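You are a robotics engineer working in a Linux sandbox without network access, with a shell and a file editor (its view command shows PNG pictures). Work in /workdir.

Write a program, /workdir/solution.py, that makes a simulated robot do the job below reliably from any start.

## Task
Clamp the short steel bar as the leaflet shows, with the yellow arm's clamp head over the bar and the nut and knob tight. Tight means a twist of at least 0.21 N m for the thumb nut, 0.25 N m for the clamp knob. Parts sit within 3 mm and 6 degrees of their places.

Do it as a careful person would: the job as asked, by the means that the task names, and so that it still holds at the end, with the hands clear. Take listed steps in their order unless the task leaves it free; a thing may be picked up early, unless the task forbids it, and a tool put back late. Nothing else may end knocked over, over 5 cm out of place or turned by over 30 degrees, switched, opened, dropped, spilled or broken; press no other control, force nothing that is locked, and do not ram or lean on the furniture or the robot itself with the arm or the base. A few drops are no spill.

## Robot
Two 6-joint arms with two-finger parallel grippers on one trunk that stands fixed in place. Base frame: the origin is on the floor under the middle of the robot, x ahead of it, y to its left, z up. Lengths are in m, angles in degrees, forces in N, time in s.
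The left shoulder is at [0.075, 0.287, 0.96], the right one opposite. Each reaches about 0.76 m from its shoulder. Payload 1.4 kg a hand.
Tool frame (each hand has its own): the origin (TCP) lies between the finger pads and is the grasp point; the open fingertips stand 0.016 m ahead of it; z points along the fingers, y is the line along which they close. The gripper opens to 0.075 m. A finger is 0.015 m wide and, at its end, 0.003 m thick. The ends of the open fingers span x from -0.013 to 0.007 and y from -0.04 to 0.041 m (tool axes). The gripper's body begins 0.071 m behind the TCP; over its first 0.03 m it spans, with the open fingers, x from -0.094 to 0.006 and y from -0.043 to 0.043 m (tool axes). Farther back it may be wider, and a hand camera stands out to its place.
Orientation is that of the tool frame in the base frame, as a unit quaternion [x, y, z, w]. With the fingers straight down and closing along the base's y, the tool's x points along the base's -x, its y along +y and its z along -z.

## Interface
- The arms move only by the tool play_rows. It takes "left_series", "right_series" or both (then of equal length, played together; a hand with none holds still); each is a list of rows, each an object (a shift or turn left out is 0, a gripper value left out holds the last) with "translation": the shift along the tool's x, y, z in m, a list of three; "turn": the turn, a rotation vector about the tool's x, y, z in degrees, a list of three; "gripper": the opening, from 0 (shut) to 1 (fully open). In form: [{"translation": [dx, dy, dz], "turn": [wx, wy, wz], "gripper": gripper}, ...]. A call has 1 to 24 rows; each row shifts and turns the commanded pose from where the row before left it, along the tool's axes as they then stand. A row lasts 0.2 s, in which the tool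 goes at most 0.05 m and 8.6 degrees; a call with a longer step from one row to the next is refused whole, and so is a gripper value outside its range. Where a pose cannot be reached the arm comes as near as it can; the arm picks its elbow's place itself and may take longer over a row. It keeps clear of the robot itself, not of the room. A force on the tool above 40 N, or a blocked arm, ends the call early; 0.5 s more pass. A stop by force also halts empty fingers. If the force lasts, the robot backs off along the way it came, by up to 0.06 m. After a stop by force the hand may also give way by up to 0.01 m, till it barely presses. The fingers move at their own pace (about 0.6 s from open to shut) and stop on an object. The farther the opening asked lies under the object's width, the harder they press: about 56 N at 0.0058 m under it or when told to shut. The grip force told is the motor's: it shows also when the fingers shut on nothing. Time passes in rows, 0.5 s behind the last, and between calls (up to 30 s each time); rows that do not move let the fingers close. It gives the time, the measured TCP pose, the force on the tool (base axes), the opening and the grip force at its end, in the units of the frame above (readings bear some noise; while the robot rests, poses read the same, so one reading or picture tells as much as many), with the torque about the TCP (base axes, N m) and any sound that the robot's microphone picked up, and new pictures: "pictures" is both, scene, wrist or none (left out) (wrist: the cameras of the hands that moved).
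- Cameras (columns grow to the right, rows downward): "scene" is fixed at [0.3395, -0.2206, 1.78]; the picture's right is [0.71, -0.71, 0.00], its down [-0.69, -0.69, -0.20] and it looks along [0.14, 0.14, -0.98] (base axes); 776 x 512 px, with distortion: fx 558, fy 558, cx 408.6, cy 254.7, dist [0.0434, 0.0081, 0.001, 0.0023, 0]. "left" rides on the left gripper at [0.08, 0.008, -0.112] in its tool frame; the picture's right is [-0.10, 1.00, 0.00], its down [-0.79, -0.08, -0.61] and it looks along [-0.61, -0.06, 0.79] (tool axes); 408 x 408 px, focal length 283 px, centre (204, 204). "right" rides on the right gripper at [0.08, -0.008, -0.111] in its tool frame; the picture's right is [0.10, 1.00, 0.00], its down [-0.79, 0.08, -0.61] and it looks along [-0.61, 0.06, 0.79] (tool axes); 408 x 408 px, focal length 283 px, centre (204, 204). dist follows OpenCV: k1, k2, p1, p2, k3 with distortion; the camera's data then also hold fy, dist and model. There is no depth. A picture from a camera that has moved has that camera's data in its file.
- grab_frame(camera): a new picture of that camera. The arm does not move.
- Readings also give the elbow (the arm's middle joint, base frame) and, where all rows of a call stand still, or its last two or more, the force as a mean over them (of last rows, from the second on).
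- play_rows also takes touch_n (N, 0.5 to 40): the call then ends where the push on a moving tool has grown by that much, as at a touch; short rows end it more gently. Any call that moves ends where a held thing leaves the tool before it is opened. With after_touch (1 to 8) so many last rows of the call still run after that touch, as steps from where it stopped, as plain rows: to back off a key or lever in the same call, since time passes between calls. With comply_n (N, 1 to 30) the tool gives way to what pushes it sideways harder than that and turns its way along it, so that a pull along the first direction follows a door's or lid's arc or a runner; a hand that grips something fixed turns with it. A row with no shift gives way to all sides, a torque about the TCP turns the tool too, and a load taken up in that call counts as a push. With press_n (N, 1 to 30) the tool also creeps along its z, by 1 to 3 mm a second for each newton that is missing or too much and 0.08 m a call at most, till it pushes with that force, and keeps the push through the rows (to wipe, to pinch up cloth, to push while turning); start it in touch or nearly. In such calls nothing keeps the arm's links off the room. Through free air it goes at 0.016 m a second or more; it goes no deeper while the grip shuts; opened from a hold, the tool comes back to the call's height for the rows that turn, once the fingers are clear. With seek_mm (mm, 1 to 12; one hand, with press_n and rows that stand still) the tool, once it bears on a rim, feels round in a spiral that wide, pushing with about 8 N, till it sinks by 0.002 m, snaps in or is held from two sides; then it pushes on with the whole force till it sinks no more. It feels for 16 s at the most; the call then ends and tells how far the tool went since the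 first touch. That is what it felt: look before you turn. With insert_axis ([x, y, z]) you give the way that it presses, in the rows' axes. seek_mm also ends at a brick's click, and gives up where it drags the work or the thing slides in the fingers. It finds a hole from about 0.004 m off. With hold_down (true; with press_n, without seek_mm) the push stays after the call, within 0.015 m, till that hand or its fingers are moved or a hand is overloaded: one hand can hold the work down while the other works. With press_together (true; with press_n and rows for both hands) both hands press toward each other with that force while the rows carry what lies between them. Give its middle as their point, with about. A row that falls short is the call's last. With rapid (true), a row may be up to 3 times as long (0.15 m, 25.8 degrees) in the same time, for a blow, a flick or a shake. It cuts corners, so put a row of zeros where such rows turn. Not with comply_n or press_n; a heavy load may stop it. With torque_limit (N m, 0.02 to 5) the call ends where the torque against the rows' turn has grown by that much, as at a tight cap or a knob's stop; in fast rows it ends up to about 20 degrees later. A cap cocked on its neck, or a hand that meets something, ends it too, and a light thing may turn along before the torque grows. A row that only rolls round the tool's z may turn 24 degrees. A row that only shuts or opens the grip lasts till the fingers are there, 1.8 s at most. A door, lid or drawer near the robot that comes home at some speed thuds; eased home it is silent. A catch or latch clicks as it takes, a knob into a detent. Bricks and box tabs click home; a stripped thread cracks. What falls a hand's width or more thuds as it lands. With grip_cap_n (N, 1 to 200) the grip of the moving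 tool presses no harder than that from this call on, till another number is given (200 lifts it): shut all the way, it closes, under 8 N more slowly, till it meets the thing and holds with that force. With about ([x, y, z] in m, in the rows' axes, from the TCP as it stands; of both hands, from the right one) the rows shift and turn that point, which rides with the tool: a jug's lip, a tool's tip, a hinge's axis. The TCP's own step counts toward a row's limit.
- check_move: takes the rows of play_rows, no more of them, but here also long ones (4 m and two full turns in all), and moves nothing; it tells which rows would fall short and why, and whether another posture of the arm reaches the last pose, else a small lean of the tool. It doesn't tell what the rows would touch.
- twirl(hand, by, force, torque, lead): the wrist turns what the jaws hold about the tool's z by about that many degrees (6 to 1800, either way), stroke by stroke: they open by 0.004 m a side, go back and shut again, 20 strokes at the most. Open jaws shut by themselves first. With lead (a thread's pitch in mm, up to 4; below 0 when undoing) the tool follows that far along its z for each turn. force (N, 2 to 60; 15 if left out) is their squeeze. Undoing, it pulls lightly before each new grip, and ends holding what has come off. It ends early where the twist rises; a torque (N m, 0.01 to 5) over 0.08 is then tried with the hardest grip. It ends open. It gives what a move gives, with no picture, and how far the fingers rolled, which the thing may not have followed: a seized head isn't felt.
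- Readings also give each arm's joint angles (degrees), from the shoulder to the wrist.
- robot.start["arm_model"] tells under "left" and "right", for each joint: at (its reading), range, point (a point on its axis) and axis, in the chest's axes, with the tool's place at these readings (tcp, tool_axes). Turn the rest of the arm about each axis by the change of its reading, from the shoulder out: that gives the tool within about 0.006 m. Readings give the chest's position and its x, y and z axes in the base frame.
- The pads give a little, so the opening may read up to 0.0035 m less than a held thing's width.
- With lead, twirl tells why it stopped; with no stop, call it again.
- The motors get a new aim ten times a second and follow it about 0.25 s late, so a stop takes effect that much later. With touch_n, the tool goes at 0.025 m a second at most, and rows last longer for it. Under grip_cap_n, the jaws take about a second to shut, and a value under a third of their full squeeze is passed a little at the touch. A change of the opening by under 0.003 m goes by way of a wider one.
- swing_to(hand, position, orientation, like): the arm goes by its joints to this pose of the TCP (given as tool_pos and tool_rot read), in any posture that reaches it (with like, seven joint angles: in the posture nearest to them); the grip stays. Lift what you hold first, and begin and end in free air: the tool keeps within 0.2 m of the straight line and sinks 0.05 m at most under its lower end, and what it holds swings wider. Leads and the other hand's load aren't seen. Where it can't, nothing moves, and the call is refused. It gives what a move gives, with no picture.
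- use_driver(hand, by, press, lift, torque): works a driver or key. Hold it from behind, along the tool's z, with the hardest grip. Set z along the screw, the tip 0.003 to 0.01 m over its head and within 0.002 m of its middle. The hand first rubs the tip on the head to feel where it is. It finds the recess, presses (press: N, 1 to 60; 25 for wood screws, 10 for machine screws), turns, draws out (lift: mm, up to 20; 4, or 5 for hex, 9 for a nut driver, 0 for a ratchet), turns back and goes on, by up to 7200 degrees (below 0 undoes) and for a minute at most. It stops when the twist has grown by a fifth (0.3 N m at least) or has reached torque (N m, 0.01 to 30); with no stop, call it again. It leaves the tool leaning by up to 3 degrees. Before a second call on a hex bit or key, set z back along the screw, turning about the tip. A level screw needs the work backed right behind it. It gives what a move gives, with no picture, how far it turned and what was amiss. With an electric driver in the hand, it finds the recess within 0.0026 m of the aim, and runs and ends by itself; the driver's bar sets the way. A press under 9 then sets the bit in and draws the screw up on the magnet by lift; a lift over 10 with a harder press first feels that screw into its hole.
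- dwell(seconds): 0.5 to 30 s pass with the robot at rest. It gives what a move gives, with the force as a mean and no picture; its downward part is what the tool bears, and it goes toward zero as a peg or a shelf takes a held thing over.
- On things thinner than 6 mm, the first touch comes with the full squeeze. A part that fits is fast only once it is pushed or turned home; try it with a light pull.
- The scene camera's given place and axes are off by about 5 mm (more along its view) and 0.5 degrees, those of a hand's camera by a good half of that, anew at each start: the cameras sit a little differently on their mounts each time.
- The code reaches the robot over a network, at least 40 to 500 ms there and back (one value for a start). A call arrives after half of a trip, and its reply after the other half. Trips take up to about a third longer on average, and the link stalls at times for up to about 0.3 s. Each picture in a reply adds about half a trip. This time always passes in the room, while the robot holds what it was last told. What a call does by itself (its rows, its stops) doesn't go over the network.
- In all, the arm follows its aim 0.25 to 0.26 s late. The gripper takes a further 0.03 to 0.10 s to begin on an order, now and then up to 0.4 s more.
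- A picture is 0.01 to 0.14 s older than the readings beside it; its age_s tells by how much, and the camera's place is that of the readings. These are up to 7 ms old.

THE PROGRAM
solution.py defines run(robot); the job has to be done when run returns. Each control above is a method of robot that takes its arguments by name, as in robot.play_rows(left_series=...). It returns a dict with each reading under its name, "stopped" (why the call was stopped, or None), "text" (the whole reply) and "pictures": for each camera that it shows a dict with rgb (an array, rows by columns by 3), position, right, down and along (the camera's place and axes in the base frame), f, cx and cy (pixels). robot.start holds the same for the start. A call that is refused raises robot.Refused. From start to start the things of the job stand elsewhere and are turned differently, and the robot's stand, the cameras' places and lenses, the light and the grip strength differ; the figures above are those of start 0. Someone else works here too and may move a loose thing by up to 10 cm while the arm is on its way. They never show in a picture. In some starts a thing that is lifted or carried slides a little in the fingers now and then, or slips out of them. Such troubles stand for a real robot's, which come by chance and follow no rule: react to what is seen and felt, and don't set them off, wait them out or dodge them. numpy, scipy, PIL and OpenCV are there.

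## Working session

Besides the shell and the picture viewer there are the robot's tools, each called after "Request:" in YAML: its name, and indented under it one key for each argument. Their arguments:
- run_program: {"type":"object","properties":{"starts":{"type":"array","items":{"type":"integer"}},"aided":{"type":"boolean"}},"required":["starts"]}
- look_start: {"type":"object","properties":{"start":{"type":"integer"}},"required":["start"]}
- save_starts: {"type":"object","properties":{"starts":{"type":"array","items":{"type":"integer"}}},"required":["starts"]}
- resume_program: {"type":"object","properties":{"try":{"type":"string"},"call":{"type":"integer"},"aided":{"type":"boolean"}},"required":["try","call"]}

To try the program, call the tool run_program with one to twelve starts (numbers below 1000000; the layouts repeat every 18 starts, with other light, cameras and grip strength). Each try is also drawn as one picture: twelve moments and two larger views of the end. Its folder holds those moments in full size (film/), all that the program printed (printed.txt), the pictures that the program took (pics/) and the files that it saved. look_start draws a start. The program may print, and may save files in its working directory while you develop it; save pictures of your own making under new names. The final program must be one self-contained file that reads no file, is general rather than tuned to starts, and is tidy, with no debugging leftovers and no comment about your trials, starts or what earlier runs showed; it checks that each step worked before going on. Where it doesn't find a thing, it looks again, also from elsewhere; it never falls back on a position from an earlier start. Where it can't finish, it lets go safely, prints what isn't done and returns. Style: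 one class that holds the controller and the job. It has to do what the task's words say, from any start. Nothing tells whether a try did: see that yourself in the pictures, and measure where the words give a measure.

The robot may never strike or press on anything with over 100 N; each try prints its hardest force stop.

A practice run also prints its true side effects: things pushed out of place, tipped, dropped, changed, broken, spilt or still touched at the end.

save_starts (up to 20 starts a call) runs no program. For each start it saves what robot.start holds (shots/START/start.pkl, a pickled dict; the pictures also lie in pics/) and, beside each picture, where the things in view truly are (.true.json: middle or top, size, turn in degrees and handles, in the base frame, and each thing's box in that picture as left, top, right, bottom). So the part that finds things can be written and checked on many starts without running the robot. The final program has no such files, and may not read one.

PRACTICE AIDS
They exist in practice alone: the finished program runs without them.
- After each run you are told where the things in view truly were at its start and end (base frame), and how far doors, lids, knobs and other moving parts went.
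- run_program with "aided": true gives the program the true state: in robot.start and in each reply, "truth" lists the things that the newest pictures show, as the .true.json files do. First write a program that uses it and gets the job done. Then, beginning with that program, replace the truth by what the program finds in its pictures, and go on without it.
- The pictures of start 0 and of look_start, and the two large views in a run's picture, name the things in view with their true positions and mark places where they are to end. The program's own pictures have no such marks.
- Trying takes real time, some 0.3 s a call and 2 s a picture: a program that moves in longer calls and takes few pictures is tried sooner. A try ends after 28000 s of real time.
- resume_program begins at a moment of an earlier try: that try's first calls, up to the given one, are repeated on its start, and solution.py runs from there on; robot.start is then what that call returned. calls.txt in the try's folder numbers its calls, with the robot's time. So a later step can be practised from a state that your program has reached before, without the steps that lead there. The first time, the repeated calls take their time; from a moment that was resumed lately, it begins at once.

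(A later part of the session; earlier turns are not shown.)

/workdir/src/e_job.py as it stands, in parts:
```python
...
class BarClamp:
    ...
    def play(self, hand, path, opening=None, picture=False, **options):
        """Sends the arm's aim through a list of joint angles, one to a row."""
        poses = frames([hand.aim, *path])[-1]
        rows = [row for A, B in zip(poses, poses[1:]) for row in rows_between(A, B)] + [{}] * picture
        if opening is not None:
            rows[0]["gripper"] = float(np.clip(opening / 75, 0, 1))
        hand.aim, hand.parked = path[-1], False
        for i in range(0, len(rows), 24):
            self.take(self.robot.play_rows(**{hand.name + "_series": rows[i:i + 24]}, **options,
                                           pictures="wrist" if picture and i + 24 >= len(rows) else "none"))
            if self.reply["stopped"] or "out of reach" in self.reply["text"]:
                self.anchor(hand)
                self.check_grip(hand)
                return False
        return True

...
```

Request:
run_program:
  starts: [312,313,314,315,316,317,318,319,320,321]
  aided: true

```text
start 312: the program ran to its end; ended at 1087 s after 450 calls; force stops 1, the hardest at 40 N; side effects: none; picture: runs/044_start312/film.png
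truly, at the start (base frame, m): vee block middle [0.229, 0.135, 0.755], turned 22.0 degrees; vee block middle [0.381, 0.255, 0.755], turned -44.0 degrees; end stop middle [0.32, 0.312, 0.753], turned -50.0 degrees; short steel bar middle [0.326, 0.148, 0.76], turned -45.0 degrees; index pin middle [0.601, -0.141, 0.767], turned -45.0 degrees; small ram middle [0.644, -0.184, 0.776], turned -45.0 degrees; thumb nut middle [0.523, -0.185, 0.748], turned 153.0 degrees; clamp knob middle [0.688, -0.262, 0.754], turned 59.0 degrees; small clamp arm middle [0.447, 0.108, 0.832], slid to 0.0 (shut 0.0, open 0.164); leaflet middle [0.657, 0.298, 0.873], turned -55.0 degrees
truly, at the end (base frame, m): vee block middle [0.465, -0.058, 0.767], turned 135.0 degrees; vee block middle [0.519, -0.005, 0.767], turned -45.0 degrees; end stop middle [0.32, 0.312, 0.753], turned -50.0 degrees; short steel bar middle [0.49, -0.034, 0.783], turned -45.0 degrees; index pin middle [0.573, 0.049, 0.851], turned -95.0 degrees; small ram middle [0.636, -0.091, 0.747], turned -22.0 degrees; thumb nut middle [0.523, -0.185, 0.748], turned 153.0 degrees; clamp knob middle [0.688, -0.262, 0.754], turned 59.0 degrees; flat parts box right back ear middle [0.007, 0.585, 0.741], turned to 0.0 degrees (shut 90.0, open 0.0); flat parts box right lid wing middle [0.057, 0.648, 0.741], turned to 0.0 degrees (shut 90.0, open 0.0)
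truly, parts that move: small clamp arm slides from 0 (shut) to 164 (open) mm: 0 at the start, 0 to 131 on the way, 131 at the end; flat parts box right back ear turns from 90 (shut) to 0 (open) degrees: 0 at the start, 0 to 0 on the way, 0 at the end; flat parts box right lid wing turns from 90 (shut) to 0 (open) degrees: 0 at the start, 0 to 0 on the way, 0 at the end; flat parts box back wall turns from 90 (shut) to 0 (open) degrees: -0 at the start, -0 to -0 on the way, -0 at the end; flat parts box right side turns from 90 (shut) to 0 (open) degrees: 0 at the start, 0 to 0 on the way, 0 at the end; flat parts box front wall turns from 90 (shut) to 0 (open) degrees: -0 at the start, -0 to -0 on the way, -0 at the end; flat parts box lid turns from 90 (shut) to 0 (open) degrees: -0 at the start, -0 to -0 on the way, -0 at the end
FAILED ram in the clamp head the ram was not found
The bar is clamped.

start 313: the program ran to its end; ended at 566 s after 309 calls; force stops 0; side effects: none; picture: runs/044_start313/film.png
truly, at the start (base frame, m): vee block middle [0.209, 0.087, 0.755], turned 5.0 degrees; vee block middle [0.237, 0.184, 0.755], turned 96.0 degrees; end stop middle [0.322, 0.238, 0.753], turned -64.0 degrees; short steel bar middle [0.326, 0.148, 0.76], turned -45.0 degrees; index pin middle [0.601, -0.141, 0.767], turned -45.0 degrees; small ram middle [0.644, -0.184, 0.776], turned -45.0 degrees; thumb nut middle [0.695, -0.137, 0.748], turned 82.0 degrees; clamp knob middle [0.522, -0.234, 0.754], turned -55.0 degrees; small clamp arm middle [0.447, 0.108, 0.832], slid to 0.0 (shut 0.0, open 0.164); leaflet middle [0.589, 0.274, 0.873], turned -52.0 degrees
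truly, at the end (base frame, m): vee block middle [0.464, -0.058, 0.767], turned -45.0 degrees; vee block middle [0.519, -0.005, 0.767], turned -45.0 degrees; end stop middle [0.321, 0.242, 0.753], turned -69.0 degrees; short steel bar middle [0.488, -0.035, 0.783], turned -45.0 degrees; index pin middle [0.573, 0.05, 0.851], turned -30.0 degrees; small ram middle [0.492, -0.032, 0.831], turned -67.0 degrees; thumb nut middle [0.695, -0.137, 0.748], turned 82.0 degrees; clamp knob middle [0.516, -0.235, 0.754], turned -50.0 degrees; shaft collar middle [0.12, 0.523, 0.748], turned -45.0 degrees; leaflet middle [0.589, 0.274, 0.873], turned -52.0 degrees; flat parts box right back ear middle [0.007, 0.585, 0.741], turned to 0.0 degrees (shut 90.0, open 0.0); flat parts box right lid wing middle [0.057, 0.648, 0.741], turned to 0.0 degrees (shut 90.0, open 0.0); flat parts box right side middle [-0.05, 0.527, 0.741], turned to 0.0 degrees (shut 90.0, open 0.0)
truly, parts that move: small clamp arm slides from 0 (shut) to 164 (open) mm: 0 at the start, 0 to 131.1 on the way, 129.7 at the end; flat parts box right back ear turns from 90 (shut) to 0 (open) degrees: 0 at the start, 0 to 0 on the way, 0 at the end; flat parts box right lid wing turns from 90 (shut) to 0 (open) degrees: 0 at the start, 0 to 0 on the way, 0 at the end; flat parts box right side turns from 90 (shut) to 0 (open) degrees: 0 at the start, 0 to 0 on the way, 0 at the end; flat parts box right front ear turns from 90 (shut) to 0 (open) degrees: -0 at the start, -0 to -0 on the way, -0 at the end; flat parts box back wall turns from 90 (shut) to 0 (open) degrees: -0 at the start, -0 to -0 on the way, -0 at the end
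The bar is clamped.

start 314: the program ran to its end; ended at 573 s after 331 calls; force stops 0; side effects: none; picture: runs/044_start314/film.png
truly, at the start (base frame, m): vee block middle [0.265, 0.106, 0.755], turned -46.0 degrees; vee block middle [0.487, 0.31, 0.755], turned 127.0 degrees; end stop middle [0.277, 0.332, 0.753], turned 66.0 degrees; short steel bar middle [0.361, 0.183, 0.76], turned -45.0 degrees; index pin middle [0.636, -0.106, 0.767], turned -45.0 degrees; small ram middle [0.679, -0.148, 0.776], turned -45.0 degrees; thumb nut middle [0.498, -0.202, 0.748], turned 131.0 degrees; clamp knob middle [0.636, -0.253, 0.754], turned -14.0 degrees; small clamp arm middle [0.483, 0.143, 0.832], slid to 0.0 (shut 0.0, open 0.164)
truly, at the end (base frame, m): vee block middle [0.554, 0.031, 0.767], turned -45.0 degrees; vee block middle [0.5, -0.023, 0.767], turned 135.0 degrees; end stop middle [0.277, 0.332, 0.753], turned 66.0 degrees; short steel bar middle [0.524, 0.001, 0.783], turned -45.0 degrees; index pin middle [0.608, 0.085, 0.851], turned -81.0 degrees; small ram middle [0.526, 0.004, 0.831], turned 74.0 degrees; thumb nut middle [0.498, -0.202, 0.748], turned 131.0 degrees; clamp knob middle [0.636, -0.253, 0.754], turned -14.0 degrees; shaft collar middle [0.155, 0.559, 0.748], turned -45.0 degrees; flat parts box right back ear middle [0.043, 0.62, 0.741], turned to 0.0 degrees (shut 90.0, open 0.0); flat parts box right side middle [-0.015, 0.562, 0.741], turned to 0.0 degrees (shut 90.0, open 0.0); flat parts box right lid wing middle [0.093, 0.684, 0.741], turned to 0.0 degrees (shut 90.0, open 0.0)
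truly, parts that move: small clamp arm slides from 0 (shut) to 164 (open) mm: 0 at the start, 0 to 130 on the way, 130 at the end; flat parts box right back ear turns from 90 (shut) to 0 (open) degrees: 0 at the start, 0 to 0 on the way, 0 at the end; flat parts box right side turns from 90 (shut) to 0 (open) degrees: 0 at the start, 0 to 0 on the way, 0 at the end; flat parts box right lid wing turns from 90 (shut) to 0 (open) degrees: 0 at the start, 0 to 0 on the way, 0 at the end
The bar is clamped.

start 315: the program ran to its end; ended at 766 s after 503 calls; force stops 0; side effects: none; picture: runs/044_start315/film.png
truly, at the start (base frame, m): vee block middle [0.515, -0.027, 0.755], turned -162.0 degrees; end stop middle [0.46, 0.108, 0.753], turned 143.0 degrees; index pin middle [0.475, -0.475, 0.767], turned -90.0 degrees; small ram middle [0.475, -0.535, 0.776], turned -90.0 degrees; thumb nut middle [0.551, -0.506, 0.748], turned 134.0 degrees; clamp knob middle [0.391, -0.614, 0.754], turned -154.0 degrees; brass flange middle [0.425, 0.335, 0.749], turned -90.0 degrees; flat parts box right front ear middle [0.404, 0.458, 0.741], turned to -0.0 degrees (shut 90.0, open 0.0); steel pinion middle [0.515, 0.325, 0.748], turned -90.0 degrees; flat parts box right side middle [0.487, 0.458, 0.741], turned to 0.0 degrees (shut 90.0, open 0.0); flat parts box inner wall middle [0.358, 0.575, 0.741], turned to 0.0 degrees (shut 90.0, open 0.0); flat parts box wall top middle [0.381, 0.575, 0.741], turned to -0.0 degrees (shut 90.0, open 0.0); flat parts box front wall middle [0.405, 0.575, 0.741], turned to -0.0 degrees (shut 90.0, open 0.0); flat parts box right back ear middle [0.569, 0.458, 0.741], turned to 0.0 degrees (shut 90.0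, open 0.0); flat parts box middle [0.488, 0.575, 0.741], turned -90.0 degrees; shaft collar middle [0.605, 0.335, 0.748], turned -90.0 degrees
truly, at the end (base frame, m): vee block middle [0.437, -0.32, 0.767], turned -90.0 degrees; vee block middle [0.513, -0.32, 0.767], turned -90.0 degrees; end stop middle [0.456, 0.111, 0.753], turned 150.0 degrees; short steel bar middle [0.475, -0.32, 0.782], turned 90.0 degrees; index pin middle [0.59, -0.319, 0.851], turned -108.0 degrees; small ram middle [0.475, -0.319, 0.831], turned -90.0 degrees; thumb nut middle [0.551, -0.506, 0.748], turned 134.0 degrees; clamp knob middle [0.391, -0.614, 0.754], turned -154.0 degrees; flat parts box right front ear middle [0.404, 0.458, 0.741], turned to -0.0 degrees (shut 90.0, open 0.0); brass flange middle [0.425, 0.335, 0.749], turned -90.0 degrees; small clamp arm middle [0.542, -0.319, 0.832], slid to 0.129 (shut 0.0, open 0.164); flat parts box inner wall middle [0.358, 0.575, 0.741], turned to 0.0 degrees (shut 90.0, open 0.0); flat parts box wall top middle [0.381, 0.575, 0.741], turned to -0.0 degrees (shut 90.0, open 0.0); flat parts box front wall middle [0.405, 0.575, 0.741], turned to -0.0 degrees (shut 90.0, open 0.0); flat parts box right side middle [0.487, 0.458, 0.741], turned to 0.0 degrees (shut 90.0, open 0.0); steel pinion middle [0.515, 0.325, 0.748], turned -90.0 degrees
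truly, parts that move: flat parts box right front ear turns from 90 (shut) to 0 (open) degrees: -0 at the start, -0 to -0 on the way, -0 at the end; flat parts box right side turns from 90 (shut) to 0 (open) degrees: 0 at the start, 0 to 0 on the way, 0 at the end; flat parts box inner wall turns from 90 (shut) to 0 (open) degrees: 0 at the start, 0 to 0 on the way, 0 at the end; flat parts box wall top turns from 90 (shut) to 0 (open) degrees: -0 at the start, -0 to -0 on the way, -0 at the end; flat parts box front wall turns from 90 (shut) to 0 (open) degrees: -0 at the start, -0 to -0 on the way, -0 at the end; flat parts box right back ear turns from 90 (shut) to 0 (open) degrees: 0 at the start, 0 to 0 on the way, 0 at the end; small clamp arm slides from 0 (shut) to 164 (open) mm: 0 at the start, 0 to 129.8 on the way, 129 at the end; flat parts box right lid wing turns from 90 (shut) to 0 (open) degrees: 0 at the start, 0 to 0 on the way, 0 at the end
The bar is clamped.

start 316: the program ran to its end; ended at 1223 s after 397 calls; force stops 3, the hardest at 42 N; side effects: none; picture: runs/044_start316/film.png
truly, at the start (base frame, m): vee block middle [0.325, -0.085, 0.755], turned -127.0 degrees; vee block middle [0.44, 0.009, 0.755], turned -63.0 degrees; end stop middle [0.357, 0.009, 0.753], turned 31.0 degrees; short steel bar middle [0.485, -0.076, 0.76], turned -90.0 degrees; index pin middle [0.475, -0.475, 0.767], turned -90.0 degrees; small ram middle [0.475, -0.535, 0.776], turned -90.0 degrees; thumb nut middle [0.57, -0.55, 0.748], turned -8.0 degrees; clamp knob middle [0.316, -0.376, 0.754], turned -141.0 degrees; brass flange middle [0.425, 0.335, 0.749], turned -90.0 degrees; flat parts box right front ear middle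 [0.403, 0.458, 0.741], turned to -0.0 degrees (shut 90.0, open 0.0); steel pinion middle [0.515, 0.325, 0.748], turned -90.0 degrees; flat parts box right side middle [0.487, 0.458, 0.741], turned to 0.0 degrees (shut 90.0, open 0.0); small clamp arm middle [0.543, -0.19, 0.832], slid to 0.0 (shut 0.0, open 0.164); flat parts box inner wall middle [0.358, 0.575, 0.741], turned to 0.0 degrees (shut 90.0, open 0.0); flat parts box wall top middle [0.381, 0.575, 0.741], turned to -0.0 degrees (shut 90.0, open 0.0); flat parts box front wall middle [0.405, 0.575, 0.741], turned to -0.0 degrees (shut 90.0, open 0.0)
truly, at the end (base frame, m): vee block middle [0.437, -0.32, 0.767], turned -90.0 degrees; vee block middle [0.513, -0.32, 0.767], turned -90.0 degrees; end stop middle [0.357, 0.009, 0.753], turned 31.0 degrees; short steel bar middle [0.472, -0.32, 0.782], turned -90.0 degrees; index pin middle [0.59, -0.32, 0.851], turned -92.0 degrees; small ram middle [0.518, -0.534, 0.764], turned -92.0 degrees; thumb nut middle [0.57, -0.55, 0.748], turned -8.0 degrees; clamp knob middle [0.316, -0.376, 0.754], turned -141.0 degrees; small clamp arm middle [0.543, -0.319, 0.832], slid to 0.1293 (shut 0.0, open 0.164); steel pinion middle [0.515, 0.325, 0.748], turned -90.0 degrees; shaft collar middle [0.605, 0.335, 0.748], turned -90.0 degrees
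truly, parts that move: flat parts box right front ear turns from 90 (shut) to 0 (open) degrees: -0 at the start, -0 to -0 on the way, -0 at the end; flat parts box right side turns from 90 (shut) to 0 (open) degrees: 0 at the start, 0 to 0 on the way, 0 at the end; small clamp arm slides from 0 (shut) to 164 (open) mm: 0 at the start, 0 to 130.8 on the way, 129.3 at the end; flat parts box inner wall turns from 90 (shut) to 0 (open) degrees: 0 at the start, 0 to 0 on the way, 0 at the end; flat parts box wall top turns from 90 (shut) to 0 (open) degrees: -0 at the start, -0 to -0 on the way, -0 at the end; flat parts box front wall turns from 90 (shut) to 0 (open) degrees: -0 at the start, -0 to -0 on the way, -0 at the end; flat parts box right back ear turns from 90 (shut) to 0 (open) degrees: 0 at the start, 0 to 0 on the way, 0 at the end; flat parts box back wall turns from 90 (shut) to 0 (open) degrees: -0 at the start, -0 to -0 on the way, -0 at the end
FAILED ram in the clamp head the ram was not found
The bar is clamped.

start 317: the program ran to its end; ended at 465 s after 268 calls; force stops 1, the hardest at 40 N; side effects: none; picture: runs/044_start317/film.png
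truly, at the start (base frame, m): vee block middle [0.244, 0.062, 0.755], turned -115.0 degrees; vee block middle [0.347, 0.278, 0.755], turned 104.0 degrees; end stop middle [0.195, 0.182, 0.753], turned -24.0 degrees; short steel bar middle [0.326, 0.148, 0.76], turned -45.0 degrees; index pin middle [0.601, -0.141, 0.767], turned -45.0 degrees; small ram middle [0.643, -0.184, 0.776], turned -45.0 degrees; thumb nut middle [0.535, -0.173, 0.748], turned -90.0 degrees; clamp knob middle [0.717, -0.197, 0.754], turned 47.0 degrees; small clamp arm middle [0.447, 0.108, 0.832], slid to 0.0 (shut 0.0, open 0.164)
truly, at the end (base frame, m): vee block middle [0.464, -0.058, 0.767], turned 135.0 degrees; vee block middle [0.518, -0.005, 0.767], turned 135.0 degrees; end stop middle [0.188, 0.185, 0.753], turned -11.0 degrees; short steel bar middle [0.49, -0.033, 0.783], turned 135.0 degrees; index pin middle [0.573, 0.05, 0.851], turned -40.0 degrees; small ram middle [0.491, -0.032, 0.831], turned 11.0 degrees; thumb nut middle [0.535, -0.173, 0.748], turned -90.0 degrees; clamp knob middle [0.717, -0.197, 0.754], turned 47.0 degrees; shaft collar middle [0.12, 0.523, 0.748], turned -45.0 degrees; flat parts box right back ear middle [0.008, 0.585, 0.741], turned to 0.0 degrees (shut 90.0, open 0.0); leaflet middle [0.635, 0.292, 0.873], turned -50.0 degrees; flat parts box right lid wing middle [0.057, 0.648, 0.741], turned to 0.0 degrees (shut 90.0, open 0.0)
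truly, parts that move: small clamp arm slides from 0 (shut) to 164 (open) mm: 0 at the start, 0 to 130.7 on the way, 130 at the end; flat parts box right lid wing turns from 90 (shut) to 0 (open) degrees: 0 at the start, 0 to 0 on the way, 0 at the end; flat parts box right side turns from 90 (shut) to 0 (open) degrees: 0 at the start, 0 to 0 on the way, 0 at the end; flat parts box right front ear turns from 90 (shut) to 0 (open) degrees: -0 at the start, -0 to -0 on the way, -0 at the end; flat parts box right back ear turns from 90 (shut) to 0 (open) degrees: 0 at the start, 0 to 0 on the way, 0 at the end
The bar is clamped.

start 318: the program ran to its end; ended at 962 s after 433 calls; force stops 2, the hardest at 40 N; side effects: none; picture: runs/044_start318/film.png
truly, at the start (base frame, m): vee block middle [0.339, 0.24, 0.755], turned -14.0 degrees; vee block middle [0.216, 0.064, 0.755], turned -123.0 degrees; end stop middle [0.209, 0.171, 0.753], turned 24.0 degrees; short steel bar middle [0.361, 0.113, 0.76], turned -45.0 degrees; index pin middle [0.636, -0.177, 0.767], turned -45.0 degrees; small ram middle [0.679, -0.219, 0.776], turned -45.0 degrees; thumb nut middle [0.653, -0.328, 0.748], turned -27.0 degrees; clamp knob middle [0.545, -0.237, 0.754], turned 38.0 degrees; small clamp arm middle [0.483, 0.073, 0.832], slid to 0.0 (shut 0.0, open 0.164); leaflet middle [0.593, 0.25, 0.873], turned -45.0 degrees
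truly, at the end (base frame, m): vee block middle [0.553, -0.04, 0.767], turned -45.0 degrees; vee block middle [0.5, -0.094, 0.767], turned 135.0 degrees; end stop middle [0.209, 0.171, 0.753], turned 24.0 degrees; short steel bar middle [0.524, -0.069, 0.783], turned 135.0 degrees; index pin middle [0.607, 0.014, 0.851], turned -48.0 degrees; small ram middle [0.699, -0.068, 0.747], turned -93.0 degrees; thumb nut middle [0.653, -0.328, 0.748], turned -27.0 degrees; clamp knob middle [0.545, -0.237, 0.754], turned 38.0 degrees; shaft collar middle [0.156, 0.488, 0.748], turned -45.0 degrees; small clamp arm middle [0.574, -0.018, 0.832], slid to 0.1286 (shut 0.0, open 0.164); flat parts box right back ear middle [0.043, 0.549, 0.741], turned to 0.0 degrees (shut 90.0, open 0.0); flat parts box right lid wing middle [0.093, 0.613, 0.741], turned to 0.0 degrees (shut 90.0, open 0.0); leaflet middle [0.637, 0.295, 0.873], turned -37.0 degrees; leaflet middle [0.236, 0.78, 0.873], turned -45.0 degrees
truly, parts that move: small clamp arm slides from 0 (shut) to 164 (open) mm: 0 at the start, 0 to 130.3 on the way, 128.6 at the end; flat parts box right lid wing turns from 90 (shut) to 0 (open) degrees: 0 at the start, 0 to 0 on the way, 0 at the end; flat parts box right back ear turns from 90 (shut) to 0 (open) degrees: 0 at the start, 0 to 0 on the way, 0 at the end; flat parts box right side turns from 90 (shut) to 0 (open) degrees: 0 at the start, 0 to 0 on the way, 0 at the end
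FAILED ram in the clamp head the ram was not found
The bar is clamped.

start 319: the program ran to its end; ended at 648 s after 336 calls; force stops 0; side effects: none; picture: runs/044_start319/film.png
truly, at the start (base frame, m): vee block middle [0.232, 0.055, 0.755], turned 54.0 degrees; vee block middle [0.181, 0.133, 0.755], turned 24.0 degrees; end stop middle [0.325, 0.241, 0.753], turned -134.0 degrees; short steel bar middle [0.326, 0.148, 0.76], turned -45.0 degrees; index pin middle [0.601, -0.141, 0.767], turned -45.0 degrees; small ram middle [0.644, -0.184, 0.776], turned -45.0 degrees; thumb nut middle [0.658, -0.284, 0.748], turned -44.0 degrees; clamp knob middle [0.662, -0.03, 0.754], turned -47.0 degrees; small clamp arm middle [0.447, 0.108, 0.832], slid to 0.0 (shut 0.0, open 0.164)
truly, at the end (base frame, m): vee block middle [0.518, -0.004, 0.767], turned -45.0 degrees; vee block middle [0.464, -0.059, 0.767], turned -45.0 degrees; end stop middle [0.325, 0.241, 0.753], turned -134.0 degrees; short steel bar middle [0.49, -0.033, 0.782], turned 135.0 degrees; index pin middle [0.573, 0.049, 0.851], turned -45.0 degrees; small ram middle [0.696, -0.073, 0.747], turned -116.0 degrees; thumb nut middle [0.658, -0.284, 0.748], turned -44.0 degrees; clamp knob middle [0.662, -0.03, 0.754], turned -47.0 degrees; shaft collar middle [0.12, 0.523, 0.748], turned -45.0 degrees
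truly, parts that move: small clamp arm slides from 0 (shut) to 164 (open) mm: 0 at the start, 0 to 130.6 on the way, 130.6 at the end; flat parts box right back ear turns from 90 (shut) to 0 (open) degrees: 0 at the start, 0 to 0 on the way, 0 at the end; flat parts box right lid wing turns from 90 (shut) to 0 (open) degrees: 0 at the start, 0 to 0 on the way, 0 at the end; flat parts box right side turns from 90 (shut) to 0 (open) degrees: 0 at the start, 0 to 0 on the way, 0 at the end
FAILED ram in the clamp head no hand can take the ram to its place
The bar is clamped.

start 320: the program ran to its end; ended at 519 s after 269 calls; force stops 0; side effects: none; picture: runs/044_start320/film.png
truly, at the start (base frame, m): vee block middle [0.308, -0.028, 0.755], turned 103.0 degrees; vee block middle [0.4, -0.053, 0.755], turned -128.0 degrees; end stop middle [0.585, -0.06, 0.753], turned 72.0 degrees; short steel bar middle [0.435, -0.126, 0.76], turned -90.0 degrees; index pin middle [0.425, -0.525, 0.767], turned -90.0 degrees; small ram middle [0.425, -0.585, 0.776], turned -90.0 degrees; thumb nut middle [0.53, -0.601, 0.748], turned -93.0 degrees; clamp knob middle [0.306, -0.609, 0.754], turned 49.0 degrees; brass flange middle [0.375, 0.285, 0.749], turned -90.0 degrees; small clamp arm middle [0.492, -0.24, 0.832], slid to 0.0 (shut 0.0, open 0.164); flat parts box right front ear middle [0.354, 0.408, 0.741], turned to -0.0 degrees (shut 90.0, open 0.0); steel pinion middle [0.465, 0.275, 0.748], turned -90.0 degrees; flat parts box right side middle [0.437, 0.408, 0.741], turned to 0.0 degrees (shut 90.0, open 0.0); flat parts box inner wall middle [0.308, 0.525, 0.741], turned to 0.0 degrees (shut 90.0, open 0.0); flat parts box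 wall top middle [0.331, 0.525, 0.741], turned to -0.0 degrees (shut 90.0, open 0.0); flat parts box front wall middle [0.355, 0.525, 0.741], turned to -0.0 degrees (shut 90.0, open 0.0)
truly, at the end (base frame, m): vee block middle [0.387, -0.37, 0.767], turned 90.0 degrees; vee block middle [0.463, -0.37, 0.767], turned 90.0 degrees; end stop middle [0.585, -0.06, 0.753], turned 72.0 degrees; short steel bar middle [0.424, -0.37, 0.782], turned -90.0 degrees; index pin middle [0.539, -0.369, 0.851], turned -70.0 degrees; small ram middle [0.425, -0.369, 0.831], turned -50.0 degrees; thumb nut middle [0.531, -0.602, 0.748], turned -101.0 degrees; clamp knob middle [0.306, -0.609, 0.754], turned 49.0 degrees; small clamp arm middle [0.492, -0.369, 0.832], slid to 0.1291 (shut 0.0, open 0.164); brass flange middle [0.375, 0.285, 0.749], turned -90.0 degrees; steel pinion middle [0.465, 0.275, 0.748], turned -90.0 degrees; shaft collar middle [0.555, 0.285, 0.748], turned -90.0 degrees
truly, parts that move: small clamp arm slides from 0 (shut) to 164 (open) mm: 0 at the start, 0 to 129.2 on the way, 129.1 at the end; flat parts box right front ear turns from 90 (shut) to 0 (open) degrees: -0 at the start, -0 to -0 on the way, -0 at the end; flat parts box right side turns from 90 (shut) to 0 (open) degrees: 0 at the start, 0 to 0 on the way, 0 at the end; flat parts box inner wall turns from 90 (shut) to 0 (open) degrees: 0 at the start, 0 to 0 on the way, 0 at the end; flat parts box wall top turns from 90 (shut) to 0 (open) degrees: -0 at the start, -0 to -0 on the way, -0 at the end; flat parts box front wall turns from 90 (shut) to 0 (open) degrees: -0 at the start, -0 to -0 on the way, -0 at the end; flat parts box left front ear turns from 90 (shut) to 0 (open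) degrees: -0 at the start, -0 to -0 on the way, -0 at the end; flat parts box left side turns from 90 (shut) to 0 (open) degrees: 0 at the start, 0 to 0 on the way, 0 at the end
The bar is clamped.

start 321: the program ran to its end; ended at 731 s after 384 calls; force stops 4, the hardest at 40 N; side effects: none; picture: runs/044_start321/film.png
truly, at the start (base frame, m): vee block middle [0.238, 0.087, 0.755], turned 177.0 degrees; vee block middle [0.185, 0.246, 0.755], turned 83.0 degrees; end stop middle [0.37, 0.259, 0.753], turned 178.0 degrees; short steel bar middle [0.326, 0.148, 0.76], turned -45.0 degrees; index pin middle [0.601, -0.141, 0.767], turned -45.0 degrees; small ram middle [0.644, -0.184, 0.776], turned -45.0 degrees; thumb nut middle [0.555, -0.239, 0.748], turned 59.0 degrees; clamp knob middle [0.698, -0.056, 0.754], turned -174.0 degrees; small clamp arm middle [0.447, 0.108, 0.832], slid to 0.0 (shut 0.0, open 0.164); leaflet middle [0.706, 0.197, 0.873], turned -32.0 degrees
truly, at the end (base frame, m): vee block middle [0.519, -0.005, 0.767], turned 135.0 degrees; vee block middle [0.465, -0.059, 0.767], turned -45.0 degrees; end stop middle [0.37, 0.259, 0.753], turned 178.0 degrees; short steel bar middle [0.489, -0.035, 0.783], turned 135.0 degrees; index pin middle [0.572, 0.05, 0.851], turned -29.0 degrees; small ram middle [0.491, -0.032, 0.831], turned -165.0 degrees; thumb nut middle [0.555, -0.239, 0.748], turned 59.0 degrees; clamp knob middle [0.698, -0.056, 0.754], turned -174.0 degrees; shaft collar middle [0.12, 0.523, 0.748], turned -45.0 degrees; flat parts box right back ear middle [0.007, 0.585, 0.741], turned to 0.0 degrees (shut 90.0, open 0.0); flat parts box right side middle [-0.05, 0.527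, 0.741], turned to 0.0 degrees (shut 90.0, open 0.0)
truly, parts that move: small clamp arm slides from 0 (shut) to 164 (open) mm: 0 at the start, 0 to 131.6 on the way, 130.1 at the end; flat parts box right back ear turns from 90 (shut) to 0 (open) degrees: 0 at the start, 0 to 0 on the way, 0 at the end; flat parts box right lid wing turns from 90 (shut) to 0 (open) degrees: 0 at the start, 0 to 0 on the way, 0 at the end; flat parts box right side turns from 90 (shut) to 0 (open) degrees: 0 at the start, 0 to 0 on the way, 0 at the end
The bar is clamped.
```

```bash
cd /workdir; for d in runs/044*; do echo "== $d"; grep -E "FORCED|IDENT|Trouble|<rake_plan|left the tool|stopped in|>put_back|sits False" $d/out.txt | grep -v torque_limit | sed 's/^ *//; s/play_rows//; s/the commanded pose.*//' | cut -c1-150 | head -24; done
```

```text
== runs/044_start312
#15   <-232.3 103.0 151.0 y-180 t19> F [ 4.7 -2.2  1.2] w0.1 stopped in row 11 (left hand): the held thing left the tool; 
IDENT vee block <-237.7 171.5 12.2 y50 t90> up90 true [-226.2  161.3   12. ] y-130 t90 err [0.1 0.4 0.2]
sits False @150 fit(0.58 101) [-14.   -1.   -0.6   1.1  -0.2   1. ] true [  0.1 -36.7  29. ] y179 t15 err [-0.1 -1.3 -1.8]
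sits False @151 fit(0.60 109) [-13.8   0.2  -0.8   0.2  -0.9   1.7] true [  0.1 -36.7  29. ] y179 t15 err [-0.1 -1.3 -1.8]
sits False @152 fit(0.61 88) [-13.   -0.5  -0.6   0.4  -0.8   1.1] true [  0.1 -36.7  29. ] y179 t15 err [-0.1 -1.3 -1.8]
IDENT vee block <-0.8 -31.7 13.1 y-0 t15> up15 true [  0.1 -36.7  29. ] y179 t15 err [-0.8  1.1 -1.3]
FORCED SLIP steel bar <-248.6 22.5 65.1 y179 t2>
IDENT steel bar <-225.6 14.9 0.3 y19 t0> up0 true [-229.7   13.6   19. ] y28 t32 err [ 4.1  1.3 -6.2]
FORCED SLIP index pin <155.1 -0.2 39.6 y120 t1>
IDENT index pin <157.8 0.1 2.6 y0 t2> up2 true [155.7   1.5  27. ] y-43 t0 err [ 1.7 -0.8  0.6]
FORCED SLIP ram <215.3 1.0 38.5 y150 t1>
IDENT ram <209.9 57.3 7.0 y-156 t90> up90 true [194.6  89.9   7. ] y24 t90 err [0.6 0.2 0. ]
<rake_plan rake(right cost9.5 way[-56.3 -32.5  -0. ] <205.3 91.9 26.7 y-132 t50>) 2.6s
IDENT PHANTOM ram [ 34.9 229.9   7. ] true [144.4  60.9   7. ] y23 t90 err [-109.4  169.    36. ]
IDENT PHANTOM ram [136.7  72.3   7. ] true [144.4  60.9   7. ] y23 t90 err [-7.7 11.4 36. ]
IDENT PHANTOM ram [ 21.  241.4   7. ] true [144.4  60.9   7. ] y23 t90 err [-123.3  180.5   36. ]
IDENT PHANTOM ram [106.2 259.4   7. ] true [144.4  60.9   7. ] y23 t90 err [-38.2 198.5  36. ]
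IDENT PHANTOM ram [141.1  57.6   7. ] true [144.4  60.9   7. ] y23 t90 err [-3.3 -3.3 36. ]
#405   <71.1 243.0 53.4 y-153 t48> F [11.2 -2.6 -0.7] w74.6 stopped in row 5 (left hand): the force on the tool passed its limit at 40 N (the readings
IDENT PHANTOM ram [114.1 274.9   7. ] true [144.4  60.9   7. ] y23 t90 err [-30.2 214.   36. ]
IDENT PHANTOM ram [-141.2  -74.4   18.9] true [144.4  60.9   7. ] y23 t90 err [-285.6 -135.4   47.9]
IDENT PHANTOM ram [-246.7   19.7    7. ] true [144.4  60.9   7. ] y23 t90 err [-391.1  -41.3   36. ]
IDENT PHANTOM ram [140.6  57.8   7. ] true [144.4  60.9   7. ] y23 t90 err [-3.7 -3.1 36. ]
IDENT PHANTOM ram [-136.7  281.3    7. ] true [144.4  60.9   7. ] y23 t90 err [-281.1  220.4   36. ]
== runs/044_start313
FORCED SLIP steel bar <-247.3 20.9 97.7 y180 t3>
IDENT steel bar <-309.4 20.4 0.3 y156 t0> up0 true [-308.2   19.9   13. ] y156 t108 err [-1.2  0.5 -0.2]
FORCED SLIP index pin <156.8 -1.1 45.1 y119 t1>
IDENT index pin <157.6 1.0 1.7 y-0 t2> up2 true [155.7   1.5  27. ] y14 t0 err [ 1.3 -0.1 -0.4]
FORCED SLIP ram <216.9 2.7 48.5 y150 t0>
IDENT PHANTOM ram [187.6   2.6  39.5] true [187.5   2.2  39. ] y86 t90 err [ 0.1  0.4 36.5]
IDENT PHANTOM ram [210.8  54.    7. ] true [187.5   2.2  39. ] y86 t90 err [23.3 51.7  4. ]
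IDENT ram <151.7 1.6 38.5 y88 t89> up91 true [187.5   2.2  39. ] y86 t90 err [ 0.2 -2.1 -0.9]
== runs/044_start314
#33   <-138.9 -61.0 122.8 y-74 t37> F [2.5 2.7 1. ] w0.0 stopped in row 12 (right hand): the held thing left the tool; 
IDENT vee block <-174.3 -86.9 12.2 y22 t2> up2 true [-173.8  -86.1   27. ] y22 t0 err [-0.2 -1.   0.4]
FORCED SLIP steel bar <-247.9 20.9 103.7 y-180 t4>
IDENT steel bar <-286.3 0.3 0.3 y83 t0> up0 true [-287.    -1.3   15. ] y79 t124 err [ 0.7  1.6 -2.2]
FORCED SLIP index pin <155.9 1.0 43.0 y160 t0>
IDENT index pin <156.7 0.4 2.0 y0 t0> up0 true [155.    0.8  27. ] y-6 t0 err [ 1.6 -0.3  0. ]
FORCED SLIP ram <216.5 1.6 45.9 y150 t0>
IDENT ram <216.9 -33.0 38.0 y-178 t89> up89 true [214.4   2.2  39. ] y1 t90 err [ 1.5  0.8 -0.4]
== runs/044_start315
>put_back right @224
FORCED SLIP steel bar <-248.5 15.2 92.5 y180 t3>
IDENT PHANTOM steel bar [-188.7  263.5   12.8] true [-444.   71.   13.] y-20 t62 err [255.3 192.5  12.3]
IDENT steel bar <-444.2 72.3 0.3 y160 t0> up0 true [-444.   71.   13.] y-20 t62 err [-0.2  1.3 -0.2]
FORCED SLIP index pin <156.1 -1.8 45.1 y110 t0>
IDENT PHANTOM index pin [161.4  30.1  25. ] true [155.   7.  47.] y0 t23 err [ 6.4 23.1  3. ]
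IDENT index pin <155.3 -2.5 31.6 y-0 t11> up11 true [155.   7.  47.] y0 t23 err [ 1.6 -4.8  9.1]
FORCED SLIP ram <216.9 -0.6 43.7 y150 t0>
IDENT ram <219.3 101.8 7.0 y26 t90> up90 true [235.  67.   7.] y-154 t90 err [0.1 2.5 0. ]
== runs/044_start316
FORCED SLIP steel bar <-248.3 16.8 92.0 y180 t2>
IDENT steel bar <-213.4 9.0 0.3 y2 t0> up0 true [-213.    9.   13.] y1 t12 err [-0.4 -0.  -0.2]
<rake_plan rake(right cost1.9 way[-11.3 -64.   -0. ] <-201.8 74.7 42.9 y4 t17>) 30.8s
IDENT steel bar <-213.1 -35.6 0.3 y6 t0> up0 true [-213.  -35.   12.] y6 t11 err [-0.1 -0.6  0.8]
<rake_plan rake(right cost1.2 way[-11.3 -64.   -0. ] <-201.4 30.6 43.1 y-39 t14>) 41.4s
IDENT steel bar <-212.8 -38.9 0.3 y6 t0> up0 true [-212.  -39.   12.] y6 t11 err [-0.8  0.1  0.8]
<rake_plan rake(right cost1.6 way[-61.1 -22.2  -0. ] <-181.3 -27.4 43.3 y-70 t11>) 15.2s
IDENT steel bar <-209.0 -40.6 0.3 y1 t0> up0 true [-209.  -41.   13.] y1 t16 err [-0.   0.4 -0.2]
<rake_plan rake(right cost2.0 way[-32.5 -56.3  -0. ] <-179.5 10.5 40.8 y-102 t35>) 16.3s
IDENT steel bar <-214.0 -44.1 0.3 y1 t0> up0 true [-214.  -44.   12.] y0 t31 err [-0.  -0.1  0.8]
#159   <-224.0 -47.0 23.9 y-91 t6> F [-0.3  0.3 -2.4] w57.9 stopped in row 5 (right hand): the force on the tool passed its limit at 40 N (the reading
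#165   <-235.4 -38.9 45.1 y-93 t22> F [-2.5 -1.   2.2] w57.9 stopped in row 8 (right hand): the force on the tool passed its limit at 40 N (the readin
IDENT steel bar <-214.6 -43.6 0.3 y-1 t0> up0 true [-214.  -44.   12.] y-1 t33 err [-0.6  0.4  0.8]
#177   <-219.8 -48.1 24.8 y-92 t30> F [ 2.5  2.2 -1.1] w32.8 stopped in row 6 (right hand): the force on the tool passed its limit at 42 N (the readin
IDENT steel bar <-212.1 -45.4 0.3 y-6 t0> up0 true [-211.  -45.   13.] y-6 t19 err [-1.1 -0.4 -0.2]
<rake_plan rake(right cost2.4 way[-22.2 -61.1  -0. ] <-188.7 18.7 43.3 y-5 t11>) 16.6s
IDENT steel bar <-216.9 -92.2 0.3 y-2 t0> up0 true [-217.  -92.   12.] y-3 t11 err [ 0.1 -0.2  0.8]
#211   <-31.3 -17.6 93.5 y-91 t6> F [ 4.4 -0.2 -0.2] w0.3 stopped in row 22 (right hand): the held thing left the tool; 
IDENT steel bar <-72.8 -51.5 12.0 y-1 t0> up0 true [-72. -51.  25.] y-1 t9 err [-0.8 -0.5 -0.5]
FORCED SLIP index pin <157.0 0.3 48.1 y110 t0>
IDENT index pin <156.5 0.6 1.7 y0 t0> up0 true [155.   0.  27.] y-12 t0 err [ 1.4  0.5 -0.3]
FORCED SLIP ram <217.6 1.2 48.0 y150 t1>
IDENT PHANTOM ram [225.8  55.7   7. ] true [214.  43.  24.] y-2 t121 err [11.8 12.7 19. ]
IDENT PHANTOM ram [  53.9 -145.    36. ] true [214.  43.  24.] y-2 t121 err [-160.1 -188.    48. ]
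== runs/044_start317
FORCED SLIP steel bar <-247.7 19.1 93.5 y-180 t2>
IDENT steel bar <-356.7 28.7 0.3 y6 t0> up0 true [-356.3   27.    13. ] y6 t81 err [-0.5  1.7 -0.2]
FORCED SLIP index pin <163.7 5.8 58.1 y120 t2>
IDENT index pin <158.2 -0.3 1.7 y0 t1> up1 true [156.4  -0.6  27. ] y15 t0 err [ 1.2  0.3 -0.3]
FORCED SLIP ram <219.7 6.1 51.8 y150 t1>
IDENT ram <216.8 1.4 1.4 y-0 t2> up2 true [215.8   0.8  36. ] y-12 t0 err [ 0.1 -0.1  1.3]
#257   <1.0 -11.7 134.1 y-90 t34> F [ 0.2 -0.5  1.1] w12.9 stopped in row 3 (right hand): the force on the tool passed its limit at 40 N (the readings
== runs/044_start318
<rake_plan rake(left cost31.7 way[-28.2  10.3  -0. ] <-25.5 150.5 46.2 y-166 t47>) 7.6s
#78   <-65.5 190.2 93.7 y-179 t30> F [ 7.9 -2.4  0.5] w47.3 stopped in row 9 (left hand): the force on the tool passed its limit at 40 N (the readings
FORCED SLIP steel bar <-251.9 24.3 71.4 y-180 t3>
IDENT steel bar <-210.3 1.6 0.3 y-3 t0> up0 true [-209.2    1.5   13. ] y-3 t70 err [-1.1  0.  -0.2]
<rake_plan rake(left cost1.4 way[-30.  -0.  -0.] <-188.6 1.6 43.1 y119 t14>) 45.5s
IDENT steel bar <-214.2 1.4 0.3 y0 t0> up0 true [-213.4    1.5   12. ] y-180 t95 err [-0.8 -0.1  0.8]
sits False @237 fit(0.60 79) [ 1.   1.1 -0.   0.3  2.   1.8] true [-0.6 -3.4 43. ] y-180 t20 err [ 0.6  1.4 -0.1]
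#287   <148.0 -5.7 85.2 y-152 t45> F [-4.6 -1.5  1.3] w0.0 stopped in row 5 (right hand): the held thing left the tool; 
IDENT index pin <158.4 -0.7 1.7 y0 t1> up1 true [155.7  -1.3  27. ] y8 t0 err [ 2.2  0.7 -0.3]
FORCED SLIP ram <219.0 4.2 50.6 y140 t1>
IDENT ram <-219.5 221.0 7.0 y96 t90> up90 true [122.4 121.    7. ] y-48 t90 err [-306.1  104.     0. ]
IDENT PHANTOM ram [-150.6 -102.2   48.4] true [122.4 121.    7. ] y-48 t90 err [-273.  -223.2   77.4]
IDENT PHANTOM ram [-223.9  147.9   36. ] true [122.4 121.    7. ] y-48 t90 err [-346.4   26.9   65. ]
IDENT PHANTOM ram [-372.2  239.9    7. ] true [122.4 121.    7. ] y-48 t90 err [-494.6  118.8   36. ]
Trouble the ram was not found
#432   <329.2 -106.7 87.8 y-102 t46> F [11.5 -3.4 -0.2] w74.7 stopped in row 1 (right hand): the force on the tool passed its limit at 40 N (the readi
== runs/044_start319
IDENT vee block <-73.0 -64.7 11.7 y91 t1> up1 true [-73.4 -64.9  27. ] y-90 t0 err [ 0.1  0.2 -0.1]
FORCED SLIP steel bar <-247.8 17.2 96.4 y-180 t3>
IDENT steel bar <-240.9 15.9 7.7 y32 t0> up0 true [-238.9   12.8   20. ] y-137 t142 err [-2.   3.1  0.2]
#237   <151.0 2.2 94.3 y-152 t46> F [-0.2  0.6  1.9] w0.2 stopped in row 5 (right hand): the held thing left the tool; 
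IDENT index pin <157.7 0.6 1.3 y0 t1> up1 true [155.    0.8  27. ] y0 t0 err [ 2.4 -0.1 -0.7]
FORCED SLIP ram <216.6 2.0 46.1 y150 t0>
IDENT PHANTOM ram [259.   79.3   7. ] true [174.1 116.1   7. ] y-71 t90 err [ 85.  -36.8  36. ]
IDENT PHANTOM ram [90.9 49.5 36. ] true [174.1 116.1   7. ] y-71 t90 err [-83.1 -66.5  65. ]
IDENT ram <208.7 123.3 7.0 y-72 t90> up90 true [174.1 116.1   7. ] y-71 t90 err [ 0.4 -3.9  0. ]
Trouble no hand can take the ram to its place
== runs/044_start320
FORCED SLIP steel bar <-247.7 15.3 89.4 y-180 t2>
IDENT steel bar <-249.3 19.5 0.3 y57 t0> up0 true [-247.   18.   16.] y57 t34 err [-2.3  1.5 -3.2]
FORCED SLIP index pin <157.7 -0.3 47.9 y100 t0>
IDENT index pin <156.1 -0.6 2.1 y0 t1> up1 true [155.   1.  27.] y0 t0 err [ 1.4 -1.3  0.1]
FORCED SLIP ram <214.5 -2.8 41.8 y140 t1>
IDENT PHANTOM ram [261.5  54.6   7. ] true [178. 144.   7.] y-84 t90 err [ 83.5 -89.4  36. ]
IDENT ram <214.1 149.3 7.0 y-84 t90> up90 true [178. 144.   7.] y-84 t90 err [0.3 1.5 0. ]
<rake_plan rake(right cost11.9 way[ -0. -65.  -0.] <178.3 156.4 28.4 y-90 t41>) 5.2s
IDENT ram <212.9 90.8 7.0 y-80 t90> up90 true [177.  84.   7.] y-80 t90 err [0.5 0.5 0. ]
== runs/044_start321
<rake_plan rake(left cost22.4 way[ 49.8 -41.8  -0. ] <-444.4 2.0 45.1 y-125 t32>) 13.0s
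IDENT vee block <-374.5 -56.3 -0.5 y131 t0> up0 true [-371.8  -55.    15. ] y131 t0 err [-2.7 -1.3 -0.3]
FORCED SLIP steel bar <-249.9 24.0 73.4 y-180 t3>
IDENT steel bar <-246.0 9.5 7.7 y-1 t0> up0 true [-244.6   10.    20. ] y0 t11 err [-1.5 -0.5  0.2]
FORCED SLIP index pin <161.3 1.7 46.4 y120 t1>
IDENT index pin <156.3 -0.0 1.6 y-0 t1> up1 true [156.4  -0.6  27. ] y16 t0 err [ 0.3  0.6 -0.4]
FORCED SLIP ram <219.6 3.2 45.8 y150 t0>
IDENT ram <215.6 -0.1 31.8 y-0 t7> up7 true [216.5  14.3  59. ] y3 t27 err [  1.7 -11.    8.6]
IDENT ram <215.8 -1.1 31.7 y-0 t6> up6 true [216.5  14.3  59. ] y3 t27 err [  1.5 -12.2   8.5]
IDENT ram <215.7 -0.8 31.5 y-0 t6> up6 true [216.5  14.3  59. ] y3 t27 err [ -1.  -11.3   8.3]
IDENT ram <215.8 -0.7 31.7 y-0 t6> up6 true [216.5  14.3  59. ] y3 t27 err [ -1.5 -11.5   8.5]
#319   <205.6 6.3 69.0 y-94 t57> F [-5.5 -0.5 -0.8] w35.6 stopped in row 3 (right hand): the force on the tool passed its limit at 40 N (the readings 
#322   <203.9 6.2 60.5 y-93 t57> F [-8.5  0.3 -0.1] w35.2 stopped in row 4 (right hand): the force on the tool passed its limit at 40 N (the readings 
#324   <203.2 4.3 58.0 y-94 t57> F [-4.7  0.8 -2.2] w35.7 stopped in row 3 (right hand): the force on the tool passed its limit at 40 N (the readings 
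#327   <196.2 -0.5 79.0 y-96 t56> F [-5.8  0.3 -0.3] w35.8 stopped in row 5 (right hand): the force on the tool passed its limit at 40 N (the readings
IDENT PHANTOM ram [166.3 -45.8   7. ] true [186.8  -4.1  39. ] y-88 t90 err [-20.5 -41.7   4. ]
IDENT PHANTOM ram [ 21.9 223.4   7. ] true [186.8  -4.1  39. ] y-88 t90 err [-164.9  227.6    4. ]
IDENT ram <151.9 -5.9 39.0 y92 t90> up90 true [186.8  -4.1  39. ] y-88 t90 err [ 1.1 -0.7  0.1]
```

```bash
cd /workdir; for n in 312 313 315 319 320; do echo == $n; awk '/FORCED SLIP ram/{f=1} f&&/spot ram|IDENT/' runs/044_start$n/out.txt | sed 's/^ *//' | cut -c1-140 | head -12; done; D=runs/044_start318 W=150 ./o "far_vee" 14; grep -n -B12 "<rake_plan rake(left cost31.7" runs/044_start318/out.txt | cut -c1-190
```

```text
== 312
spot ram [195.  92.   7.] u90 ev8.2; [195.  92.   7.] u90 ev7.9;
spot ram [196.  90.   7.] u90 ev7.0; [196.  90.   7.] u90 ev6.9;
spot ram [196.  91.   7.] u90 ev7.5; [196.  91.   7.] u90 ev7.3;
spot ram [195.  90.   7.] u90 ev11.6; [195.  90.   7.] u90 ev11.3; [ 61. 228.  36.] u0 ev2.7;
IDENT ram <209.9 57.3 7.0 y-156 t90> up90 true [194.6  89.9   7. ] y24 t90 err [0.6 0.2 0. ]
spot ram [ 35. 230.   7.] u90 ev4.1; [ 35. 230.   7.] u90 ev4.1; [142.  58.   7.] u90 ev2.7;
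IDENT PHANTOM ram [ 34.9 229.9   7. ] true [144.4  60.9   7. ] y23 t90 err [-109.4  169.    36. ]
spot ram [137.  72.   7.] u90 ev2.3; [137.  72.   7.] u90 ev2.1;
spot ram [141.  70.   7.] u90 ev3.7; [142.  69.   7.] u90 ev3.5;
spot ram [135.  82.   7.] u90 ev2.0; [134.  86.   7.] u90 ev1.8;
IDENT PHANTOM ram [136.7  72.3   7. ] true [144.4  60.9   7. ] y23 t90 err [-7.7 11.4 36. ]
spot ram [ 21. 241.   7.] u90 ev4.1; [ 21. 241.   7.] u90 ev4.1;
== 313
spot ram [188.   3.  39.] u89 ev8.5; [188.   3.  39.] u91 ev8.2; [188.  39.   7.] u90 ev6.7;
spot ram [192.   2.  40.] u91 ev2.6; [191.   2.  40.] u89 ev2.5;
spot ram [188.   2.  40.] u90 ev2.2; [188.   2.  40.] u90 ev2.1;
spot ram [187.  -2.  39.] u91 ev3.7; [187.  -2.  39.] u89 ev3.6;
IDENT PHANTOM ram [187.6   2.6  39.5] true [187.5   2.2  39. ] y86 t90 err [ 0.1  0.4 36.5]
spot ram [211.  54.   7.] u90 ev2.4; [210.  54.   7.] u90 ev2.2;
spot ram [145.  64.   7.] u90 ev4.1; [168.  55.   7.] u90 ev2.5;
IDENT PHANTOM ram [210.8  54.    7. ] true [187.5   2.2  39. ] y86 t90 err [23.3 51.7  4. ]
spot ram [190.   4.  39.] u90 ev1.8; [190.   4.  39.] u90 ev1.8;
spot ram [188.   0.  38.] u91 ev5.1; [188.   0.  38.] u89 ev5.0; [192.  55.   7.] u90 ev3.1;
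IDENT ram <151.7 1.6 38.5 y88 t89> up91 true [187.5   2.2  39. ] y86 t90 err [ 0.2 -2.1 -0.9]
== 315
spot ram [236.  68.   7.] u90 ev6.3; [236.  68.   7.] u90 ev5.6;
spot ram [234. 217.   7.] u90 ev3.7; [234. 217.   7.] u90 ev3.6; [233.  65.   7.] u90 ev2.1;
spot ram [238.  70.   7.] u90 ev4.4; [238.  70.   7.] u90 ev4.3;
spot ram [235.  69.   7.] u90 ev10.5; [235.  69.   7.] u90 ev10.2;
IDENT ram <219.3 101.8 7.0 y26 t90> up90 true [235.  67.   7.] y-154 t90 err [0.1 2.5 0. ]
== 319
spot ram [259.  79.   7.] u90 ev3.2; [259.  79.   7.] u90 ev3.1;
IDENT PHANTOM ram [259.   79.3   7. ] true [174.1 116.1   7. ] y-71 t90 err [ 85.  -36.8  36. ]
spot ram [91. 50. 36.] u0 ev3.1;
spot ram [-41. 266.   7.] u90 ev1.8;
IDENT PHANTOM ram [90.9 49.5 36. ] true [174.1 116.1   7. ] y-71 t90 err [-83.1 -66.5  65. ]
spot ram [164. 109.   7.] u90 ev2.3; [164. 109.   7.] u90 ev2.2;
spot ram [173. 112.   7.] u90 ev1.6; [174. 112.   7.] u90 ev1.6;
spot ram [173. 111.   7.] u90 ev1.9; [173. 111.   7.] u90 ev1.7;
IDENT ram <208.7 123.3 7.0 y-72 t90> up90 true [174.1 116.1   7. ] y-71 t90 err [ 0.4 -3.9  0. ]
== 320
spot ram [262.  55.   7.] u90 ev5.8; [255.  47.   7.] u90 ev5.4; [220.  -1.  67.] u6 ev2.6;
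spot ram [180. 145.   7.] u90 ev5.2; [180. 145.   7.] u90 ev5.2;
spot ram [178. 143.   7.] u90 ev1.9; [179. 159.   7.] u90 ev1.5;
IDENT PHANTOM ram [261.5  54.6   7. ] true [178. 144.   7.] y-84 t90 err [ 83.5 -89.4  36. ]
spot ram [179. 145.   7.] u90 ev3.5; [179. 145.   7.] u90 ev3.5; [ 23. 185.   7.] u90 ev2.1;
spot ram [178. 145.   7.] u90 ev13.0; [178. 145.   7.] u90 ev12.9; [-67. 185.  36.] u0 ev1.9;
IDENT ram <214.1 149.3 7.0 y-84 t90> up90 true [178. 144.   7.] y-84 t90 err [0.3 1.5 0. ]
spot ram [177.  85.   7.] u90 ev10.0; [177.  85.   7.] u90 ev9.7;
spot ram [178.  84.   7.] u90 ev5.3; [178.  84.   7.] u90 ev5.1;
spot ram [177.  85.   7.] u90 ev14.7; [178.  85.   7.] u90 ev14.6;
IDENT ram <212.9 90.8 7.0 y-80 t90> up90 true [177.  84.   7.] y-80 t90 err [0.5 0.5 0. ]
runs/044_start318
=== CHECKPOINT far_vee_block_in_its_pocket call 35 clock 74.2 cpu 17
>install vee block <0.0 -38.0 12.0 y0 t0> fn 0 @35
 >search vee block @35
 >plan vee block <0.0 -38.0 12.0 y0 t0> 0 22 @35
 <plan move(left lean-20 w45 cost5.2 to<-245.0 -110.0 -0.5 y30 t0> relay) 3.1s
 >pick vee block move(left lean-20 w45 cost5.2 to<-245.0 -110.0 -0.5 y30 t0> relay) @35
    travel @36 right <47.4 -410.6 286.4 y-157 t4> True
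  travel @37 left <-311.9 -127.5 70.5 y-167 t20> True
   sight_fixture False @37 0.0s
    = vee block <-317.6 -127.6 -0.5 y102 t0> up0 sh0.40 cov0.99 ev22 true [-312.4 -127.2   15. ] y-78 t0 err [-5.2 -0.4 -0.3]
  settle True @38 [-0.9 -0.5  1.6]
  sight_fixture False @39 0.1s
    = vee block <-317.7 -127.8 -0.5 y102 t0> up0 sh0.36 cov0.99 ev19 true [-312.4 -127.2   15. ] y-78 t0 err [-5.3 -0.6 -0.3]
  settle True @40 [ 0.1 -0.5  1.4]
142-  fix fit(0.61 162) tool moved [ 0.5  0.  -0. ]
143- >confirm right vee block <0.0 -38.0 12.0 y180 t0> @74
144-  sits True @74 fit(0.63 92) [-1.3 -1.   0.9 -0.1 -0.1  0.4] true [  0.1 -38.1  27. ] y-180 t0 err [-0.1  0.1  0.2]
145- <confirm True 0.8s
146-<install None 17.3s
147-=== CHECKPOINT near_vee_block_in_its_pocket call 74 clock 150.7 cpu 34
148->install steel bar <0.0 -2.0 30.4 y0 t0> fn @74
149- >search steel bar @74
150- >plan steel bar <0.0 -2.0 30.4 y0 t0> 0 22 @74
151- >plan steel bar <0.0 -2.0 30.4 y0 t0> 0 15 @74
152- >rake steel bar @74
153-  >rake_plan steel bar @74
154:  <rake_plan rake(left cost31.7 way[-28.2  10.3  -0. ] <-25.5 150.5 46.2 y-166 t47>) 7.6s
```

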